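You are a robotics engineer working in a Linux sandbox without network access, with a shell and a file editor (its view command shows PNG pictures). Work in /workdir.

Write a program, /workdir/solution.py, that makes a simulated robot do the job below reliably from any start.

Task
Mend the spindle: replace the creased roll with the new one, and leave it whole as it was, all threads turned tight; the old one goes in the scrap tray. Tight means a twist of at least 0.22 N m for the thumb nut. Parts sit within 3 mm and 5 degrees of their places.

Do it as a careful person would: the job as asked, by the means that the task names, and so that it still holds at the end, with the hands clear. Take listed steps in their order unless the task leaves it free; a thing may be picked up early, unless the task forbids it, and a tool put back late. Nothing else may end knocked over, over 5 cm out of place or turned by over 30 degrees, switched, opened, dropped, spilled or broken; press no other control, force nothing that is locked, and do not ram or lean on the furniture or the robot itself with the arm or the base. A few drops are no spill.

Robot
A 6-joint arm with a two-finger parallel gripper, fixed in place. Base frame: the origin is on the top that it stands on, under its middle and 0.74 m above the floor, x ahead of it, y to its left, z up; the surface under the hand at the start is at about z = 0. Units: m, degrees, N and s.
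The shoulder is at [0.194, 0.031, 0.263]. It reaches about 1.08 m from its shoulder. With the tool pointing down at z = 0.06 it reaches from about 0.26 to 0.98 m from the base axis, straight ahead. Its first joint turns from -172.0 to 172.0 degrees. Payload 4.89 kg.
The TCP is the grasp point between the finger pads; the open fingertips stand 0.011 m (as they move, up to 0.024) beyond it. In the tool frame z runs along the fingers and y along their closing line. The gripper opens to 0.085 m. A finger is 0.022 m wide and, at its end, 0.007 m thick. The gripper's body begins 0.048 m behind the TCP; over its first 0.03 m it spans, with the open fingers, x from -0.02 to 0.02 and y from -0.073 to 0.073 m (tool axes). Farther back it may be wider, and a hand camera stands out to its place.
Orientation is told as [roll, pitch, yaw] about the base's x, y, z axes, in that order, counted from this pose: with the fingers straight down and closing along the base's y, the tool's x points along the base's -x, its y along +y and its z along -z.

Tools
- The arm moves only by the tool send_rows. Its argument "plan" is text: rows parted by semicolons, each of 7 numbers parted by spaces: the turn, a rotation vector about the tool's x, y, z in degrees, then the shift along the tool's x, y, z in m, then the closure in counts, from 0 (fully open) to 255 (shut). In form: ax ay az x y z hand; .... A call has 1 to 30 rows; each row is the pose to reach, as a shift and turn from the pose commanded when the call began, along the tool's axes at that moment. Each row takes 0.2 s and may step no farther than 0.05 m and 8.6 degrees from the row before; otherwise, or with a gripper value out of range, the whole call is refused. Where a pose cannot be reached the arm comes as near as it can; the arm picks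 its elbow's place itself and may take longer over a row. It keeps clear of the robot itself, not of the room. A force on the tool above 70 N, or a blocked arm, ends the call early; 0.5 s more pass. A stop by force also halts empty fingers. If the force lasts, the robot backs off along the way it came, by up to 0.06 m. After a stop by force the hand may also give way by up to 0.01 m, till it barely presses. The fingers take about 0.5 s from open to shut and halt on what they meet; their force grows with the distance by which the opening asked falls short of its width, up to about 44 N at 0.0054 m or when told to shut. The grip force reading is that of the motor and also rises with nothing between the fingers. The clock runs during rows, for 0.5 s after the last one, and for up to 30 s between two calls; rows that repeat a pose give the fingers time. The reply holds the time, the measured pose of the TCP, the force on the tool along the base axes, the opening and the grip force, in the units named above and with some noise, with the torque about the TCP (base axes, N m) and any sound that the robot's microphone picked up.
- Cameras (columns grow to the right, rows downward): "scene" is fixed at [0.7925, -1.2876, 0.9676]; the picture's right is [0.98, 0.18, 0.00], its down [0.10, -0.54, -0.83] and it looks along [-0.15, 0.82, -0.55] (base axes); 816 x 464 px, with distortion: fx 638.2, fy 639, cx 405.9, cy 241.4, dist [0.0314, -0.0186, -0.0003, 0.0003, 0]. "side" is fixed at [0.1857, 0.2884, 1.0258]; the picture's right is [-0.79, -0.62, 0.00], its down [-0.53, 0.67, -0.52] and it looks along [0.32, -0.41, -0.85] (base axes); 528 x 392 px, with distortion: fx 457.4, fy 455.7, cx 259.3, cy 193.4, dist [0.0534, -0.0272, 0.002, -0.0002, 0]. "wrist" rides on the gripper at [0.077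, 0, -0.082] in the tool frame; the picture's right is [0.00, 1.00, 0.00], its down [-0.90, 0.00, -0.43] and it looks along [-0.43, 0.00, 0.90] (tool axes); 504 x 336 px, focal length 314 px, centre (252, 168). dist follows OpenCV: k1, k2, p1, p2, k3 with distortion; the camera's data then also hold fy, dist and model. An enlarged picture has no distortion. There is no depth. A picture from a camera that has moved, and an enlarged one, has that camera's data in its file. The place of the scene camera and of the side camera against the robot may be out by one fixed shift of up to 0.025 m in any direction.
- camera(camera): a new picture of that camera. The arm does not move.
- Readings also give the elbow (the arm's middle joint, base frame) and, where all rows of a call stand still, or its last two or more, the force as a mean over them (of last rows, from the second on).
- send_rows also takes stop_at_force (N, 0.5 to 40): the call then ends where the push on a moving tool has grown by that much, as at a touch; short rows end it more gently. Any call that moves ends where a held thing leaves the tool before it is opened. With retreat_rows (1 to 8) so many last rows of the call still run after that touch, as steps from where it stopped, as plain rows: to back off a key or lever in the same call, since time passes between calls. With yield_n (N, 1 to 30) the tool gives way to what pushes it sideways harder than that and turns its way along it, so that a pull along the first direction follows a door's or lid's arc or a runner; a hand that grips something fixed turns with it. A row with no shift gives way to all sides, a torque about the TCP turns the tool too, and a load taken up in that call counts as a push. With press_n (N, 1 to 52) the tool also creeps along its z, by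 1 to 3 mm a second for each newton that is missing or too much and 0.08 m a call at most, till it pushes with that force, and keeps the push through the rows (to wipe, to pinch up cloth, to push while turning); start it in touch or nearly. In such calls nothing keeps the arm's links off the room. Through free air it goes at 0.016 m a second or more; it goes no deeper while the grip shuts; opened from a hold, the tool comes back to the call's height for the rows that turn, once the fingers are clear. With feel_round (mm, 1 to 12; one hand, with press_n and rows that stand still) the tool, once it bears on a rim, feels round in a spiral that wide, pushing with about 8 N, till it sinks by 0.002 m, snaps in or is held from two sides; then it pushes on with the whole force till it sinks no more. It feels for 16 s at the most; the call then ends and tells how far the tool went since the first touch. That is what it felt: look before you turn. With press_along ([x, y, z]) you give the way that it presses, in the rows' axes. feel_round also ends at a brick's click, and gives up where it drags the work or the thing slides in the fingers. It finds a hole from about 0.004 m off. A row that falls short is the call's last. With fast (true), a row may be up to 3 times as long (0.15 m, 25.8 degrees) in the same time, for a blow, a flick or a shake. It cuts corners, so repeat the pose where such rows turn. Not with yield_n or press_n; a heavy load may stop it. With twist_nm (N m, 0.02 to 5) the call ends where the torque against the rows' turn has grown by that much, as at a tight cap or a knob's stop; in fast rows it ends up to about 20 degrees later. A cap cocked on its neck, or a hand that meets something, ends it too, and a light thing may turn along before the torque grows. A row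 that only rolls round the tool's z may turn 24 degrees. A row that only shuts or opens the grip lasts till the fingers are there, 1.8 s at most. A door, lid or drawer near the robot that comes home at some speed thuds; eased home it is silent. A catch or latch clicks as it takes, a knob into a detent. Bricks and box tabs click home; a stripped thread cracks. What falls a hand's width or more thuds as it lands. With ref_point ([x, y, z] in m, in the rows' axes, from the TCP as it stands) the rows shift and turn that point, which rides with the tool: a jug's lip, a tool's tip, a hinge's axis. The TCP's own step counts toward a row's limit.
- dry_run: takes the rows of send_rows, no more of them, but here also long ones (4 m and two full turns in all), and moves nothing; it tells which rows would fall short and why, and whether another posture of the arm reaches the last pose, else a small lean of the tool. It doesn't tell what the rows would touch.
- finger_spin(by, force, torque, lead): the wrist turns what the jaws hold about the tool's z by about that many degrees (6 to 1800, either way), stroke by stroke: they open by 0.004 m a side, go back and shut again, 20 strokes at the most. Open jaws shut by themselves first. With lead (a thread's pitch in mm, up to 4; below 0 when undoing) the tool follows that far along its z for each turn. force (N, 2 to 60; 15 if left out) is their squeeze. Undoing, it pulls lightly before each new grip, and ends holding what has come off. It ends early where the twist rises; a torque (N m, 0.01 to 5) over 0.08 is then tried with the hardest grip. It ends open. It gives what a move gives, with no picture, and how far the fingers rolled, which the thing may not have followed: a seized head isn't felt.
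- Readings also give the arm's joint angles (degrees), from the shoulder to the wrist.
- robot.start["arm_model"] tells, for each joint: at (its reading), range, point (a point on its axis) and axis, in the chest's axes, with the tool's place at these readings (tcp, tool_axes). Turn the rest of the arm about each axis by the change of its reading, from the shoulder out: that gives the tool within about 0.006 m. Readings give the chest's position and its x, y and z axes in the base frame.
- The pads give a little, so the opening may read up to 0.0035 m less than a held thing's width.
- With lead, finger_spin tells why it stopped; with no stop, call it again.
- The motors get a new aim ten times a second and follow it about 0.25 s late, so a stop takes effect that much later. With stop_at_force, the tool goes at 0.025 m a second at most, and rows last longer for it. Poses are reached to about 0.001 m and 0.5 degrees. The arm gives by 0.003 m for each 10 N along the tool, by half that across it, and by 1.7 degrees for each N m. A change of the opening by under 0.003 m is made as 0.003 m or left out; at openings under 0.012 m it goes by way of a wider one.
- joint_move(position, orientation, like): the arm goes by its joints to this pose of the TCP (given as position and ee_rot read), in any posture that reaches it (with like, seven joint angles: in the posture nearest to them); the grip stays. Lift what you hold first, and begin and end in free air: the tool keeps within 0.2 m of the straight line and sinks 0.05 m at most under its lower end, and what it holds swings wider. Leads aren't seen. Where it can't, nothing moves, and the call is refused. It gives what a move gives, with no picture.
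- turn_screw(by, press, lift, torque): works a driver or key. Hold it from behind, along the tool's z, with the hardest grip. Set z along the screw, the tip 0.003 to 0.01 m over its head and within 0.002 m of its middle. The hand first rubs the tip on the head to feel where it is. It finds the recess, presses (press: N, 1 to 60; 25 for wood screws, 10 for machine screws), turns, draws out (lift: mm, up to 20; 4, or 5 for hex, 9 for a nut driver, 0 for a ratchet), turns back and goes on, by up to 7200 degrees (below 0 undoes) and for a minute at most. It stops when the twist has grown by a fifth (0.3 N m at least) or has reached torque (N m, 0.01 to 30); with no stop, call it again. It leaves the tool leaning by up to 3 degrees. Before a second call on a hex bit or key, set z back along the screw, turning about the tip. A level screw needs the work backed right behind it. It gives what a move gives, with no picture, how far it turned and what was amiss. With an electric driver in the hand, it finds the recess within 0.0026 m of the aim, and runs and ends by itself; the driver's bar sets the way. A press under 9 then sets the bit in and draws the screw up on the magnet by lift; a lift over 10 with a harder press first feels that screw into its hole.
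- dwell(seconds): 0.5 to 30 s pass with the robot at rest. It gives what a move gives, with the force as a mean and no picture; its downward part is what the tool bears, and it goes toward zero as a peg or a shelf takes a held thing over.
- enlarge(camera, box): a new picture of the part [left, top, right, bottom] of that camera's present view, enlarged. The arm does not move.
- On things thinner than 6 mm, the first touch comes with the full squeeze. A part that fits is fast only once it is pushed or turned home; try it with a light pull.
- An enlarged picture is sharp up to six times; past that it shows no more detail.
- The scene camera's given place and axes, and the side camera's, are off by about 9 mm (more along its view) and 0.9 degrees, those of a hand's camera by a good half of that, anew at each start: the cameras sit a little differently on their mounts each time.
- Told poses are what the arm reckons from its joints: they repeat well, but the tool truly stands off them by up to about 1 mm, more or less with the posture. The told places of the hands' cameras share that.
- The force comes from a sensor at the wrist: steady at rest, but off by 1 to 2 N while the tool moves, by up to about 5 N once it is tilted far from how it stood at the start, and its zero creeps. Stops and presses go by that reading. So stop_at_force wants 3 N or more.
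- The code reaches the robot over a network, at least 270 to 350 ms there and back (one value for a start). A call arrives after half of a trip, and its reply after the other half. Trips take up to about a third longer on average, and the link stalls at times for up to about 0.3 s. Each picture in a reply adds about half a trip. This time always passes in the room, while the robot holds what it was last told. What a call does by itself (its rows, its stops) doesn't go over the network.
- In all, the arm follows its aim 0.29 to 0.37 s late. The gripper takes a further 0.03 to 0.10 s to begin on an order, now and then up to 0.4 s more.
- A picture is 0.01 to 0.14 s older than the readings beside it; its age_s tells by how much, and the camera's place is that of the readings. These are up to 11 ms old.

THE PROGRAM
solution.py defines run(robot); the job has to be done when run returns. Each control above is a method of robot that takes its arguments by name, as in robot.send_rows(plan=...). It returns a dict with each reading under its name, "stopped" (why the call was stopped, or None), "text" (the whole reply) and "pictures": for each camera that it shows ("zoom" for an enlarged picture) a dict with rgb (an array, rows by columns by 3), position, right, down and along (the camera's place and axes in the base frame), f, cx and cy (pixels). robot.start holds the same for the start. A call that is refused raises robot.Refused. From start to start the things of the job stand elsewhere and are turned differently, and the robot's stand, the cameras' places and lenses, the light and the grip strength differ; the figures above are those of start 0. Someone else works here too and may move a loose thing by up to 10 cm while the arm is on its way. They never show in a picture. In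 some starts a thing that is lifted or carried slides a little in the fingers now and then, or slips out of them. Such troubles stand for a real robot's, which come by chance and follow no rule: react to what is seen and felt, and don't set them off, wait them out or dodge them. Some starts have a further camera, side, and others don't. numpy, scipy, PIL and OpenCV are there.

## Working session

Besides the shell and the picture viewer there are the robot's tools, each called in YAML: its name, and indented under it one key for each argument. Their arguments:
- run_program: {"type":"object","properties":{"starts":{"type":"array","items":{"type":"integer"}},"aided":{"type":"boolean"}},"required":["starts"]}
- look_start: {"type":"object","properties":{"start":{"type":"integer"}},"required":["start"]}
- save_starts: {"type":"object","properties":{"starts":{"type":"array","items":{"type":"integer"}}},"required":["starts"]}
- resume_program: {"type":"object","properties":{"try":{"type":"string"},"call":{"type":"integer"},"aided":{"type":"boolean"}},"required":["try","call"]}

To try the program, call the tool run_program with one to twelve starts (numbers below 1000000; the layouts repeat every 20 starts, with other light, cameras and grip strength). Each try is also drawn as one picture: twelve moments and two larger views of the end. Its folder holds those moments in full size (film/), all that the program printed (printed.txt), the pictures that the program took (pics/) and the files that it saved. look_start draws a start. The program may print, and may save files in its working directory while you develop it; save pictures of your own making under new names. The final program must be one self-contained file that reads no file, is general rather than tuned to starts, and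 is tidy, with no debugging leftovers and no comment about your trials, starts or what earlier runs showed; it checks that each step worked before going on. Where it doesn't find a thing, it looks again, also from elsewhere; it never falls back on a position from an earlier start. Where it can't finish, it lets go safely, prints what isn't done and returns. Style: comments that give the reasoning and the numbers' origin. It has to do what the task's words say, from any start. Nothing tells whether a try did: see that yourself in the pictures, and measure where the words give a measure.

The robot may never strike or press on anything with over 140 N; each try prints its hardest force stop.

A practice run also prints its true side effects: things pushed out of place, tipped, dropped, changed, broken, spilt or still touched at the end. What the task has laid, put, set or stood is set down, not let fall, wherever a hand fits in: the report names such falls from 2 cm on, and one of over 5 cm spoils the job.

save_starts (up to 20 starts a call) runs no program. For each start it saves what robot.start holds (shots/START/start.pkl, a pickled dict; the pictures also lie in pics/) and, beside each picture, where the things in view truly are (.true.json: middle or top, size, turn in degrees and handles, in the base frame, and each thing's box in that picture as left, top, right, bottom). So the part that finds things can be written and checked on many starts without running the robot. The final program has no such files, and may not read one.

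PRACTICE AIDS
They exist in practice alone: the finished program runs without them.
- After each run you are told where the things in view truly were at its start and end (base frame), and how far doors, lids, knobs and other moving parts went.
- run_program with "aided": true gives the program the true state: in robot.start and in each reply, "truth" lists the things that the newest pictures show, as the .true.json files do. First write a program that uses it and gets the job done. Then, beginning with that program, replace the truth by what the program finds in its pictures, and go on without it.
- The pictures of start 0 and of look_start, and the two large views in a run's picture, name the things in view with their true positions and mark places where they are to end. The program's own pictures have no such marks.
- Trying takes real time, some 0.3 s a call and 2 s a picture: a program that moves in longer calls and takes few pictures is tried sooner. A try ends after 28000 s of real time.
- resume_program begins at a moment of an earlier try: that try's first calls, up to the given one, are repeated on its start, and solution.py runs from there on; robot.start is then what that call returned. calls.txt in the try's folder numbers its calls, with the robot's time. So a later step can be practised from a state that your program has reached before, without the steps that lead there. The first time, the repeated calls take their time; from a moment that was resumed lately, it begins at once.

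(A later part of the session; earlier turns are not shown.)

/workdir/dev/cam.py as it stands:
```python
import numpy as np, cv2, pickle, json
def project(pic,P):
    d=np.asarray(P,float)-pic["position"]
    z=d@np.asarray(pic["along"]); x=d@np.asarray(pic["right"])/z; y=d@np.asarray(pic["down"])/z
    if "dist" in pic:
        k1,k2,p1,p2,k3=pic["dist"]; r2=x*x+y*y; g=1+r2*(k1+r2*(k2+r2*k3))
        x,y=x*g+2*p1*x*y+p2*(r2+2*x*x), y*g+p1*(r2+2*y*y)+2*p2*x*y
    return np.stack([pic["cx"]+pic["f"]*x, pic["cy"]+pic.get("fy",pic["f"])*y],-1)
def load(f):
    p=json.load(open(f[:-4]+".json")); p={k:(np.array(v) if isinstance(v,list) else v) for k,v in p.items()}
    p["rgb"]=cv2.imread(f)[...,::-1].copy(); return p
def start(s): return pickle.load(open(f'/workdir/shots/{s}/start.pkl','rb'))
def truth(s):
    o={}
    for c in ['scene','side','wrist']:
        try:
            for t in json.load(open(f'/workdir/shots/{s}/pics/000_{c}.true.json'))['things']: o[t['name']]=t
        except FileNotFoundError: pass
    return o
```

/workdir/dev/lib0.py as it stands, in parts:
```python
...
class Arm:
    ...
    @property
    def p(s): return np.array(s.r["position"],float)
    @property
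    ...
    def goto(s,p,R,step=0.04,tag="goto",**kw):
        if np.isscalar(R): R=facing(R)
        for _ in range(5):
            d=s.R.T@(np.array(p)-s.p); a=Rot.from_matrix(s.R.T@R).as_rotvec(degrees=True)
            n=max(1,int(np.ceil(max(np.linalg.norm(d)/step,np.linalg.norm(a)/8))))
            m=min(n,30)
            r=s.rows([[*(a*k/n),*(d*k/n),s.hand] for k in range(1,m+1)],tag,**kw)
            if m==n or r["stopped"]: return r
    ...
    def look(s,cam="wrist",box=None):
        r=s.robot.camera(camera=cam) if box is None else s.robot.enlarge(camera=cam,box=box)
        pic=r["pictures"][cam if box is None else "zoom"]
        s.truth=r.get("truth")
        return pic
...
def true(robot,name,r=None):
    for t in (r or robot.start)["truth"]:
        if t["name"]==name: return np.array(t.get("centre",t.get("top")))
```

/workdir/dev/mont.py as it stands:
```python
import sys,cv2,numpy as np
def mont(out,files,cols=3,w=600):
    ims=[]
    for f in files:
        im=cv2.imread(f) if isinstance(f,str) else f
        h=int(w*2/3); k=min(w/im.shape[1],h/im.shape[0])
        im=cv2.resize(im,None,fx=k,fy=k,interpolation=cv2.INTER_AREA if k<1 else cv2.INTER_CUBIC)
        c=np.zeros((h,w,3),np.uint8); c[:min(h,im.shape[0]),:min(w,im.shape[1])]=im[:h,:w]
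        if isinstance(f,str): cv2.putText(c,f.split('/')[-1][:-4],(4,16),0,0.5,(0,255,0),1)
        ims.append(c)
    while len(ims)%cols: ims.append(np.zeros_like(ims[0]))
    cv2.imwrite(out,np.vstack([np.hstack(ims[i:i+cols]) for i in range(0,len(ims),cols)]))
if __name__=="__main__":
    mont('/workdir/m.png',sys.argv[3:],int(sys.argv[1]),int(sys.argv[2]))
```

```bash
cd /workdir; cat > dev/vis0.py <<'EOF'
import numpy as np, cv2
from scipy.optimize import least_squares
from scipy.spatial.transform import Rotation as Rot

class View:
    def __init__(self, pic, wood=None, mount=np.zeros(6)):
        self.pic = pic
        self.rgb = pic["rgb"].astype(np.float32)
        self.told = Rot.from_matrix(np.column_stack([pic["right"], pic["down"], pic["along"]])).as_matrix()
        self.remount(mount)
        self.wood = wood_colour(self.rgb) if wood is None else wood
        self.seen = np.ones(self.rgb.shape[:2], np.float32)
    def remount(self, mount):
        self.eye = np.asarray(self.pic["position"]) + self.told @ mount[:3]
        self.axes = self.told @ Rot.from_rotvec(mount[3:]).as_matrix()
    def project(self, points):
        d = (np.asarray(points, float) - self.eye) @ self.axes
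        depth = np.maximum(d[..., 2], 1e-3)
        x, y = d[..., 0] / depth, d[..., 1] / depth
        if "dist" in self.pic:
            k1, k2, p1, p2, k3 = self.pic["dist"]
            r2 = np.minimum(x * x + y * y, 1.0)
            g = 1 + r2 * (k1 + r2 * (k2 + r2 * k3))
            x, y = x*g + 2*p1*x*y + p2*(r2 + 2*x*x), y*g + p1*(r2 + 2*y*y) + 2*p2*x*y
        f = self.pic["f"]
        return np.stack([self.pic["cx"] - 0.5 + f * x, self.pic["cy"] - 0.5 + self.pic.get("fy", f) * y], -1)
    def sample(self, image, pixels):
        p = np.clip(pixels, -9, 9999).astype(np.float32)
        return cv2.remap(image, p[..., 0], p[..., 1], cv2.INTER_LINEAR)

def chroma(rgb):
    l = np.log(rgb + 4.0)
    return l[..., 0] - l[..., 1], l[..., 1] - l[..., 2], l[..., 1]

def wood_colour(rgb):
    small = cv2.blur(rgb, (5, 5))[::3, ::3].reshape(-1, 3)
    a, b, light = chroma(small)
    near = (a > 0.04) & (a < 0.3) & (b > 0.06) & (b < 0.35) & (light > np.log(70))
    for _ in range(4):
        near = np.hypot(a - np.median(a[near]), b - np.median(b[near])) < 0.04
        near &= light > np.log(70)
    return np.median(small[near], axis=0)

def edges(view, points, normals, reach):
    px = view.project(points)
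    tang = view.project(points + 1e-4*np.cross([0,0,1.], normals)) - px
    n = np.stack([tang[:,1], -tang[:,0]],-1); n /= np.linalg.norm(n,axis=1,keepdims=True)
    t = np.arange(-reach-1, reach+1.01, 0.5)
    prof = view.sample(cv2.GaussianBlur(view.rgb,(0,0),0.8), px[:,None]+n[:,None]*t[:,None])
    g = np.linalg.norm(prof[:,2:]-prof[:,:-2],axis=2)
    k = g[:,1:-1].argmax(1)+1; i=np.arange(len(k))
    a,b,c = g[i,k-1],g[i,k],g[i,k+1]
    off = t[1:-1][k] + 0.5*0.5*(a-c)/np.minimum(a-2*b+c,-1e-6)
    ok = (b>=a)&(b>=c)&(b>4)&(view.sample(view.seen, px[:,None]+n[:,None]*t[:,None]).min(1)>0.99)
    return px+n*off[:,None], n, ok, b
EOF
cat > dev/e8.py <<'EOF'
def run(robot):
    a=Arm(robot)
    c=true(robot,"thumb nut")[:2]; N=true(robot,"new roll")[:2]
    az=np.degrees(np.arctan2(c[1],c[0]))
    def rel(yaw,f,l): 
        y=np.radians(yaw); return np.array([f*np.cos(y)-l*np.sin(y),f*np.sin(y)+l*np.cos(y)])
    for dy,f,l,z in ((0,-0.03,0,0.42),(0,0,0,0.27),(-100,0,0,0.27),(-100,-0.05,0.06,0.36),(100,-0.05,-0.06,0.36),(100,0,0,0.27)):
        a.goto([*(c+rel(az+dy,f,l)),z],az+dy); a.look()
    a.look(box=[152,30,352,230])
    a.goto([*c,0.27],az); a.look(box=[192,150,312,250])
    a.goto([*(c+rel(az,0.03,0)),0.27],az); a.look(box=[192,60,312,160])
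    for r,d in ((0.36,-12),(0.62,-20),(0.66,8)):
        a.goto([*rel(az+d,r,0),0.42],az+d); a.look()
    a.goto([*N,0.30],az); a.look(); a.look(box=[152,10,352,160])
    a.goto([*N,0.20],az); a.look()
EOF
cat dev/lib0.py dev/e8.py > solution.py
```

```text
(no output)
```

run_program:
  starts: [20,22,25,29,32,34,36,38]
  aided: true

```text
start 20: the program ran to its end; ended at 40 s after 28 calls; force stops 0; side effects: none; picture: runs/010_start20/film.png
truly, at the start (base frame, m): lower flange middle [0.559, -0.148, 0.041], turned -45.0 degrees; new roll middle [0.65, -0.363, 0.06], turned 77.0 degrees; upper flange middle [0.559, -0.148, 0.153], turned -45.0 degrees; brake sleeve middle [0.559, -0.148, 0.188], turned -45.0 degrees; thumb nut middle [0.559, -0.148, 0.212], turned -45.0 degrees; creased roll middle [0.559, -0.148, 0.085], turned -45.0 degrees; film scrap top [0.885, -0.216, 0.004], turned -26.0 degrees
truly, at the end (base frame, m): lower flange middle [0.559, -0.148, 0.041], turned -45.0 degrees; new roll middle [0.65, -0.363, 0.06], turned 77.0 degrees; upper flange middle [0.559, -0.148, 0.153], turned -45.0 degrees; brake sleeve middle [0.559, -0.148, 0.188], turned -45.0 degrees; thumb nut middle [0.559, -0.148, 0.212], turned -45.0 degrees; creased roll middle [0.559, -0.148, 0.085], turned -45.0 degrees; film scrap top [0.885, -0.216, 0.004], turned -26.0 degrees; scrap tray middle [0.885, -0.216, 0.018], turned -26.0 degrees

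start 22: the program ran to its end; ended at 37 s after 28 calls; force stops 0; side effects: none; picture: runs/010_start22/film.png
truly, at the start (base frame, m): lower flange middle [0.453, -0.255, 0.041], turned -45.0 degrees; new roll middle [0.508, -0.471, 0.06], turned -22.0 degrees; upper flange middle [0.453, -0.255, 0.153], turned -45.0 degrees; brake sleeve middle [0.453, -0.255, 0.188], turned -45.0 degrees; thumb nut middle [0.453, -0.255, 0.212], turned -45.0 degrees; creased roll middle [0.453, -0.255, 0.085], turned -45.0 degrees; film scrap top [0.747, -0.431, 0.004], turned -26.0 degrees; film spindle leaflet middle [0.516, 0.051, 0.133], turned -43.0 degrees
truly, at the end (base frame, m): lower flange middle [0.453, -0.255, 0.041], turned -45.0 degrees; new roll middle [0.508, -0.471, 0.06], turned -22.0 degrees; upper flange middle [0.453, -0.255, 0.153], turned -45.0 degrees; brake sleeve middle [0.453, -0.255, 0.188], turned -45.0 degrees; thumb nut middle [0.453, -0.255, 0.212], turned -45.0 degrees; creased roll middle [0.453, -0.255, 0.085], turned -45.0 degrees; film scrap top [0.747, -0.431, 0.004], turned -26.0 degrees; scrap tray middle [0.747, -0.431, 0.018], turned -26.0 degrees

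start 25: the program ran to its end; ended at 37 s after 28 calls; force stops 0; side effects: none; picture: runs/010_start25/film.png
truly, at the start (base frame, m): lower flange middle [0.219, 0.417, 0.041], turned 45.0 degrees; new roll middle [0.275, 0.575, 0.06], turned 156.0 degrees; upper flange middle [0.219, 0.417, 0.153], turned 45.0 degrees; brake sleeve middle [0.219, 0.417, 0.188], turned 45.0 degrees; thumb nut middle [0.219, 0.417, 0.212], turned 45.0 degrees; creased roll middle [0.219, 0.417, 0.085], turned 45.0 degrees; film scrap top [0.388, 0.749, 0.004], turned 41.0 degrees
truly, at the end (base frame, m): lower flange middle [0.219, 0.417, 0.041], turned 45.0 degrees; new roll middle [0.275, 0.575, 0.06], turned 156.0 degrees; upper flange middle [0.219, 0.417, 0.153], turned 45.0 degrees; brake sleeve middle [0.219, 0.417, 0.188], turned 45.0 degrees; thumb nut middle [0.219, 0.417, 0.212], turned 45.0 degrees; creased roll middle [0.219, 0.417, 0.085], turned 45.0 degrees; film scrap top [0.388, 0.749, 0.004], turned 41.0 degrees; scrap tray middle [0.388, 0.749, 0.018], turned 41.0 degrees

start 29: the program ran to its end; ended at 38 s after 28 calls; force stops 0; side effects: none; picture: runs/010_start29/film.png
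truly, at the start (base frame, m): lower flange middle [0.523, -0.255, 0.041], turned -45.0 degrees; new roll middle [0.639, -0.365, 0.06], turned -55.0 degrees; upper flange middle [0.523, -0.255, 0.153], turned -45.0 degrees; brake sleeve middle [0.523, -0.255, 0.188], turned -45.0 degrees; thumb nut middle [0.523, -0.255, 0.212], turned -45.0 degrees; creased roll middle [0.523, -0.255, 0.085], turned -45.0 degrees; film scrap top [0.877, -0.439, 0.004], turned -65.0 degrees
truly, at the end (base frame, m): lower flange middle [0.523, -0.255, 0.041], turned -45.0 degrees; new roll middle [0.639, -0.365, 0.06], turned -55.0 degrees; upper flange middle [0.523, -0.255, 0.153], turned -45.0 degrees; brake sleeve middle [0.523, -0.255, 0.188], turned -45.0 degrees; thumb nut middle [0.523, -0.255, 0.212], turned -45.0 degrees; creased roll middle [0.523, -0.255, 0.085], turned -45.0 degrees; film scrap top [0.877, -0.439, 0.004], turned -65.0 degrees; scrap tray middle [0.877, -0.439, 0.018], turned -65.0 degrees

start 32: the program ran to its end; ended at 40 s after 28 calls; force stops 0; side effects: none; picture: runs/010_start32/film.png
truly, at the start (base frame, m): lower flange middle [0.45, 0.29, 0.041], turned 0.0 degrees; new roll middle [0.644, 0.207, 0.06], turned 100.0 degrees; upper flange middle [0.45, 0.29, 0.153], turned 0.0 degrees; brake sleeve middle [0.45, 0.29, 0.188], turned 0.0 degrees; thumb nut middle [0.45, 0.29, 0.212], turned 0.0 degrees; creased roll middle [0.45, 0.29, 0.085], turned 0.0 degrees; film scrap top [0.752, 0.464, 0.004], turned -24.0 degrees; film spindle leaflet middle [0.116, 0.55, 0.133], turned -17.0 degrees
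truly, at the end (base frame, m): lower flange middle [0.45, 0.29, 0.041], turned 0.0 degrees; new roll middle [0.644, 0.207, 0.06], turned 100.0 degrees; upper flange middle [0.45, 0.29, 0.153], turned 0.0 degrees; brake sleeve middle [0.45, 0.29, 0.188], turned 0.0 degrees; thumb nut middle [0.45, 0.29, 0.212], turned 0.0 degrees; creased roll middle [0.45, 0.29, 0.085], turned 0.0 degrees; film scrap top [0.752, 0.464, 0.004], turned -24.0 degrees; scrap tray middle [0.752, 0.464, 0.018], turned -24.0 degrees

start 34: the program ran to its end; ended at 38 s after 28 calls; force stops 0; side effects: none; picture: runs/010_start34/film.png
truly, at the start (base frame, m): lower flange middle [0.523, -0.255, 0.041], turned -45.0 degrees; new roll middle [0.637, -0.361, 0.06], turned 64.0 degrees; upper flange middle [0.523, -0.255, 0.153], turned -45.0 degrees; brake sleeve middle [0.523, -0.255, 0.188], turned -45.0 degrees; thumb nut middle [0.523, -0.255, 0.212], turned -45.0 degrees; creased roll middle [0.523, -0.255, 0.085], turned -45.0 degrees; film scrap top [0.872, -0.44, 0.004], turned -73.0 degrees; film spindle leaflet middle [0.482, 0.194, 0.133], turned -54.0 degrees
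truly, at the end (base frame, m): lower flange middle [0.523, -0.255, 0.041], turned -45.0 degrees; new roll middle [0.637, -0.361, 0.06], turned 64.0 degrees; upper flange middle [0.523, -0.255, 0.153], turned -45.0 degrees; brake sleeve middle [0.523, -0.255, 0.188], turned -45.0 degrees; thumb nut middle [0.523, -0.255, 0.212], turned -45.0 degrees; creased roll middle [0.523, -0.255, 0.085], turned -45.0 degrees; film scrap top [0.872, -0.44, 0.004], turned -73.0 degrees; scrap tray middle [0.872, -0.44, 0.018], turned -73.0 degrees

start 36: the program ran to its end; ended at 38 s after 28 calls; force stops 0; side effects: none; picture: runs/010_start36/film.png
truly, at the start (base frame, m): lower flange middle [0.523, -0.113, 0.041], turned -45.0 degrees; new roll middle [0.639, -0.388, 0.06], turned -17.0 degrees; upper flange middle [0.523, -0.113, 0.153], turned -45.0 degrees; brake sleeve middle [0.523, -0.113, 0.188], turned -45.0 degrees; thumb nut middle [0.523, -0.113, 0.212], turned -45.0 degrees; creased roll middle [0.523, -0.113, 0.085], turned -45.0 degrees; film scrap top [0.752, -0.179, 0.004], turned -58.0 degrees; film spindle leaflet middle [0.55, 0.155, 0.133], turned -50.0 degrees
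truly, at the end (base frame, m): lower flange middle [0.523, -0.113, 0.041], turned -45.0 degrees; new roll middle [0.639, -0.388, 0.06], turned -17.0 degrees; upper flange middle [0.523, -0.113, 0.153], turned -45.0 degrees; brake sleeve middle [0.523, -0.113, 0.188], turned -45.0 degrees; thumb nut middle [0.523, -0.113, 0.212], turned -45.0 degrees; creased roll middle [0.523, -0.113, 0.085], turned -45.0 degrees; film scrap top [0.752, -0.179, 0.004], turned -58.0 degrees; scrap tray middle [0.752, -0.179, 0.018], turned -58.0 degrees

start 38: the program ran to its end; ended at 40 s after 28 calls; force stops 0; side effects: none; picture: runs/010_start38/film.png
truly, at the start (base frame, m): lower flange middle [0.523, -0.113, 0.041], turned -45.0 degrees; new roll middle [0.704, -0.155, 0.06], turned 129.0 degrees; upper flange middle [0.523, -0.113, 0.153], turned -45.0 degrees; brake sleeve middle [0.523, -0.113, 0.188], turned -45.0 degrees; thumb nut middle [0.523, -0.113, 0.212], turned -45.0 degrees; creased roll middle [0.523, -0.113, 0.085], turned -45.0 degrees; film scrap top [0.865, -0.29, 0.004], turned -55.0 degrees
truly, at the end (base frame, m): lower flange middle [0.523, -0.113, 0.041], turned -45.0 degrees; new roll middle [0.704, -0.155, 0.06], turned 129.0 degrees; upper flange middle [0.523, -0.113, 0.153], turned -45.0 degrees; brake sleeve middle [0.523, -0.113, 0.188], turned -45.0 degrees; thumb nut middle [0.523, -0.113, 0.212], turned -45.0 degrees; creased roll middle [0.523, -0.113, 0.085], turned -45.0 degrees; film scrap top [0.865, -0.29, 0.004], turned -55.0 degrees; scrap tray middle [0.865, -0.29, 0.018], turned -55.0 degrees
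```

```bash
cd /workdir; cat > dev/cal.py <<'EOF'
import sys,glob; sys.path.insert(0,'/workdir/dev')
from cam import load,truth
from vis0 import *
TH=np.linspace(0,2*np.pi,120,endpoint=False); U=np.stack([np.cos(TH),np.sin(TH),0*TH],-1)
def rimpts(v,c,r,zt,zb):
    P=np.r_[c[:2],zt]+r*U
    face=((v.eye-P)*U).sum(1)>0
    P[face,2]=zb
    return P
def calibrate(views,c,r=0.06,freer=False):
    x=np.r_[c[:2],np.zeros(6),0]
    for reach in (16,8,4,2,2):
        obs=[]
        for v in views:
            v.remount(x[2:8]); P=rimpts(v,x,r+x[8],0.15,0.145); q,n,ok,s=edges(v,P,U,reach*v.pic['f']/313.5); obs.append((P[:,2].copy(),q,n,ok))
        def res(x):
            o=[]
            for v,(z,q,n,ok) in zip(views,obs):
                v.remount(x[2:8]); P=np.r_[x[:2],0]+(r+x[8])*U; P[:,2]=z
                o.append((((v.project(P)-q)*n).sum(1))[ok]*313.5/v.pic['f'])
            return np.r_[np.concatenate(o),x[2:5]/0.02,x[5:8]/0.05,x[8]*(1 if freer else 1e6)]
        s=least_squares(res,x,loss='cauchy',f_scale=reach/8,x_scale=1e-3); x=s.x
    return x,np.median(np.abs(s.fun)),(np.abs(s.fun)<0.5).sum()/120/len(views)
if __name__=="__main__":
  for s in (20,22,25,29,32,34,36,38):
    fs=sorted(glob.glob(f'runs/010_start{s}/pics/*.png'))[3:]
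    V=[View(load(f)) for f in fs[:7]]
    T=truth(s%20)['thumb nut']; c=np.array(T['centre']); y=np.radians(T['yaw']); Rz=np.array([[np.cos(y),-np.sin(y)],[np.sin(y),np.cos(y)]])
    c=Rz@np.round(Rz.T@c[:2],2)
    for sel,fr in ((V[:6],False),(V[:6],True),([V[i] for i in (0,2,4,6)],False)):
        x,m,inl=calibrate(sel,c,freer=fr)
        print(s,np.round((x[:2]-c)*1e3,2),np.round(x[2:5]*1e3,2),np.round(np.degrees(x[5:8]),2),round(x[8]*1e3,2),round(m,2),round(inl,2))
EOF
python3 dev/cal.py; python3 dev/mont.py 5 330 $(for s in 22 25 36; do ls runs/010_start$s/pics/*.png | sed -n '4p;11p;13,15p'; done)
```

```text
20 [-0.67 -0.07] [ 3.18 -1.72  2.31] [-0.21  0.27 -0.1 ] -0.0 0.17 0.77
20 [-0.59 -0.07] [ 3.32 -1.69  3.32] [-0.19  0.24 -0.05] -0.26 0.16 0.78
20 [-0.58 -0.12] [ 3.43 -1.88  2.44] [-0.25  0.23 -0.24] -0.0 0.13 0.8
22 [-0.16  0.03] [-2.38 -1.93 -8.43] [ 0.06 -0.1   0.23] -0.0 0.14 0.8
22 [-0.12  0.02] [-2.31 -1.92 -7.97] [ 0.07 -0.11  0.23] -0.12 0.15 0.81
22 [-0.14  0.01] [-2.2  -1.68 -8.41] [ 0.11 -0.14  0.48] -0.0 0.12 0.82
25 [ 0.05 -0.1 ] [ 3.46 -9.9  -5.56] [ 0.5  -0.4  -0.17] -0.0 0.21 0.77
25 [ 0.08 -0.04] [ 3.64 -9.85 -4.36] [ 0.51 -0.44 -0.16] -0.31 0.2 0.78
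25 [ 0.1  -0.01] [ 3.85 -9.68 -5.6 ] [ 0.54 -0.48  0.08] -0.0 0.14 0.81
29 [ 0.39 -0.06] [ 0.35 -0.99 -0.19] [-0.08 -0.23 -0.39] -0.0 0.2 0.76
29 [ 0.5 -0.1] [ 0.55 -1.08  1.66] [-0.06 -0.27 -0.34] -0.48 0.16 0.77
29 [0.58 0.23] [ 0.13 -1.78 -0.32] [-0.2  -0.26  0.2 ] -0.0 0.15 0.8
32 [ 0.19 -0.82] [-5.31 -1.63 -3.65] [ 0.04 -0.03  0.55] -0.0 0.18 0.77
32 [ 0.31 -0.76] [-5.06 -1.49 -1.85] [ 0.09 -0.07  0.54] -0.46 0.16 0.78
32 [ 0.29 -0.79] [-5.13 -1.67 -3.58] [ 0.02 -0.06  0.41] -0.0 0.15 0.76
34 [-0.39 -1.36] [2.82 0.59 5.98] [-0.35  0.1   0.28] -0.0 0.23 0.78
34 [-0.31 -1.41] [3.06 0.48 7.54] [-0.34  0.05  0.26] -0.4 0.2 0.78
34 [-0.16 -1.25] [3.25 0.17 6.17] [-0.41 -0.04  0.91] -0.0 0.16 0.8
36 [-0.91  1.91] [ 3.09 -1.31 -6.46] [ 0.05  0.3  -0.47] -0.0 0.19 0.72
36 [-0.82  1.91] [ 3.25 -1.33 -5.1 ] [ 0.06  0.27 -0.39] -0.33 0.19 0.74
36 [-0.82  2.27] [ 2.77 -2.34 -6.35] [-0.14  0.31 -0.21] 0.0 0.16 0.82
38 [ 0.18 -0.24] [-1.52  4.18 -4.73] [ 0.16 -0.01  0.15] -0.0 0.22 0.77
38 [ 0.26 -0.26] [-1.29  4.12 -3.29] [ 0.17 -0.07  0.21] -0.38 0.19 0.76
38 [ 0.2  -0.37] [-1.25  4.57 -4.67] [ 0.22 -0.05 -0.03] -0.0 0.19 0.79
```

View /workdir/m.png

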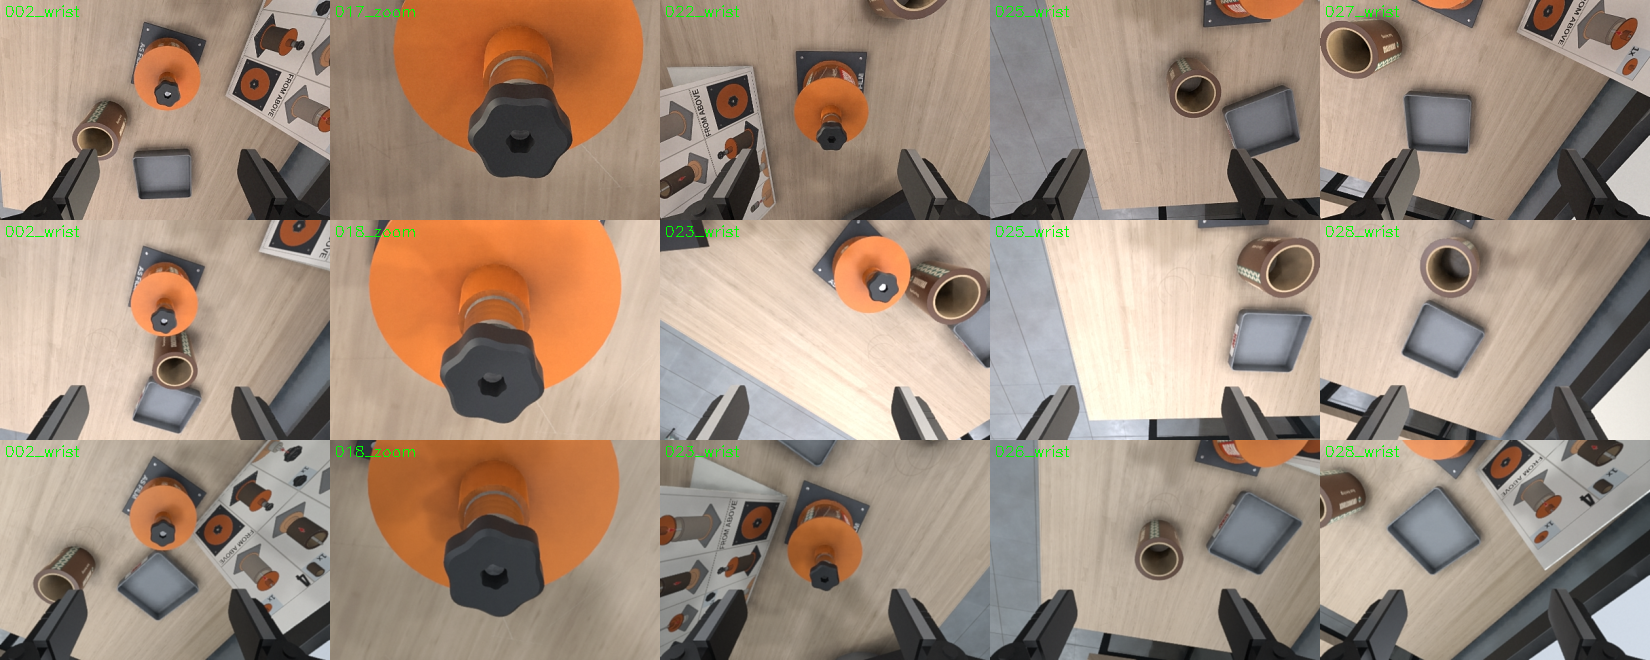

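```bash
cd /workdir; cat > dev/geo.py <<'EOF'
from cal import *
from mont import mont
def lob(th,r0,a,ph,a2=0): return r0+a*np.cos(6*(th-ph))+a2*np.cos(12*(th-ph))
def draw(v,P,im,col=(0,255,0),k=1):
    for q in v.project(P): cv2.circle(im,(int((q[0]+.5)*k*16-8),int((q[1]+.5)*k*16-8)),12,col,-1,cv2.LINE_AA,4)
def fitshape(views,shape,x,reaches=(3,2,1,1),unit=313.5):
    for reach in reaches:
        obs=[]
        for v in views:
            P,N,face=shape(x,v,None); q,n,ok,s=edges(v,P,N,max(1.5,reach*v.pic['f']/unit)); obs.append((face,q,n,ok))
        def res(x):
            return np.concatenate([(((v.project(shape(x,v,face)[0])-q)*n).sum(1))[ok]*313.5/v.pic['f'] for v,(face,q,n,ok) in zip(views,obs)])
        s=least_squares(res,x,loss='cauchy',f_scale=0.3,x_scale=1e-3); x=s.x
    return x,np.median(np.abs(s.fun))
def nut(x,v,face):
    r=lob(TH,x[2],x[3],x[4]*100,x[7]); P=np.r_[x[:2],x[5]]+r[:,None]*U
    T=np.roll(P,-1,0)-np.roll(P,1,0); N=np.cross(T,[0,0,1]); N/=np.linalg.norm(N,axis=1,keepdims=True)
    if face is None: face=((v.eye-P)*N).sum(1)>0
    P[face,2]=x[6]; return P,N,face
def ring(x,v,face):
    return np.r_[x[:2],x[3]]+x[2]*U,U,None
ims=[]
for s in (20,25,29,32,34,38):
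    fs=sorted(glob.glob(f'runs/010_start{s}/pics/*.png'))[3:]
    V=[View(load(f)) for f in fs]
    T=truth(s%20)['thumb nut']; c=np.array(T['centre'])
    x,m,inl=calibrate(V[:7],c,r=0.0597)
    for v in V: v.remount(x[2:8])
    y,m=fitshape([V[i] for i in (1,2,3,4,5,6,7,8)],nut,np.r_[x[:2],0.018,0.0014,np.radians(T['yaw']+90)/100,0.222,0.21,0])
    print(s,'nut',np.round((y[:2]-x[:2])*1e3,2),np.round(y[[2,3,7,5,6]]*1e3,2),round(np.degrees(y[4]*100)-T['yaw'],1),round(m,2))
    if s in (20,25):
        im=V[7].pic['rgb'][...,::-1].copy(); draw(V[7],nut(y,V[7],None)[0],im); ims.append(im)
    N=np.array(truth(s%20)['new roll']['centre'])
    y,m=fitshape(V[-3:],ring,np.r_[N[:2],0.042,0.12],(2,1.5,1))
    o=[np.round(y[2:]*1e3,2),np.round((y[:2]-N[:2])*1e3,1)]
    for r in (0.038,0.052):
        z,m=fitshape(V[-3:],ring,np.r_[y[:2],r,0.12],(1.5,1)); o.append(np.round(z[2:]*1e3,2))
    print('   roll',*o)
# sleeve, hub, rod from start 0
L=lambda r,n: View(load(glob.glob(f'runs/{r}_start0/pics/{n:03d}_*.png')[0]))
V=[L('003',2),L('003',5),L('003',8),L('003',12),L('004',31),L('005',70),L('005',89)]
x,m,inl=calibrate(V,np.array([0.5586,-0.1485]),r=0.0597); print(np.round(x*1e3,2),m,inl); np.save('dev/mount0.npy',x[2:8])
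for (r,n),rs in ((('005',71),((0.013,0.2),(0.0065,0.2),(0.005,0.215),(0.004,0.216))),(('005',90),((0.016,0.176),(0.0065,0.176),(0.006,0.2),(0.004,0.216))),(('007',145),((0.06,0.025),(0.036,0.025),(0.036,0.041),(0.016,0.061)))):
    v=L(r,n); v.remount(x[2:8]); im=v.pic['rgb'][...,::-1].copy()
    for rr,z in rs: draw(v,np.r_[x[:2],z]+rr*U[::3],im)
    ims.append(im)
v=L('005',84); v.remount(x[2:8]); im=cv2.resize(v.pic['rgb'][...,::-1],None,fx=5,fy=5,interpolation=cv2.INTER_CUBIC)
for rr,z in ((0.013,0.024),(0.0065,0.024),(0.013,0)): draw(v,np.r_[0.3255,-0.3249,z]+rr*U[::3],im,k=5)
ims.append(im[650:1000,1000:1520])
mont('m.png',ims,3,504)
EOF
python3 dev/geo.py
```

```text
20 nut [ 0.02 -0.12] [1.8810e+01 1.2300e+00 2.0000e-02 2.2175e+02 2.1085e+02] 89.9 0.15
   roll [ 41.39 117.72] [-0.4 -0. ] [ 38.06 117.66] [ 52.34 117.77]
25 nut [-0.05 -0.01] [1.8790e+01 1.2600e+00 3.0000e-02 2.2169e+02 2.1069e+02] 89.8 0.14
   roll [ 41.08 119.27] [0.2 0.1] [ 37.74 119.39] [ 52.04 119.38]
29 nut [-0.1  -0.09] [1.8700e+01 1.2300e+00 2.0000e-02 2.2216e+02 2.1133e+02] 90.2 0.16
   roll [ 40.95 120.46] [ 0.8 -0.2] [ 37.55 120.6 ] [ 51.85 120.21]
32 nut [-0.03 -0.  ] [ 18.82   1.26  -0.   221.73 210.93] 89.9 0.11
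   roll [ 41.17 118.89] [0.7 0.1] [ 37.82 119.01] [ 52.16 118.85]
34 nut [-0.05  0.24] [1.8740e+01 1.2600e+00 2.0000e-02 2.2179e+02 2.1052e+02] 89.8 0.17
   roll [ 40.9  119.92] [-0.7 -1.7] [ 37.68 119.95] [ 52.01 119.34]
38 nut [-0.08  0.04] [1.8630e+01 1.2400e+00 2.0000e-02 2.2226e+02 2.1102e+02] 89.9 0.21
   roll [ 41.19 119.39] [ 0.9 -0.1] [ 37.69 119.55] [ 52.04 119.7 ]
[ 557.78 -148.38    4.36   -1.3     3.9     4.19  -25.45   69.29    0.  ] 0.16865590150369864 0.8273809523809524
```

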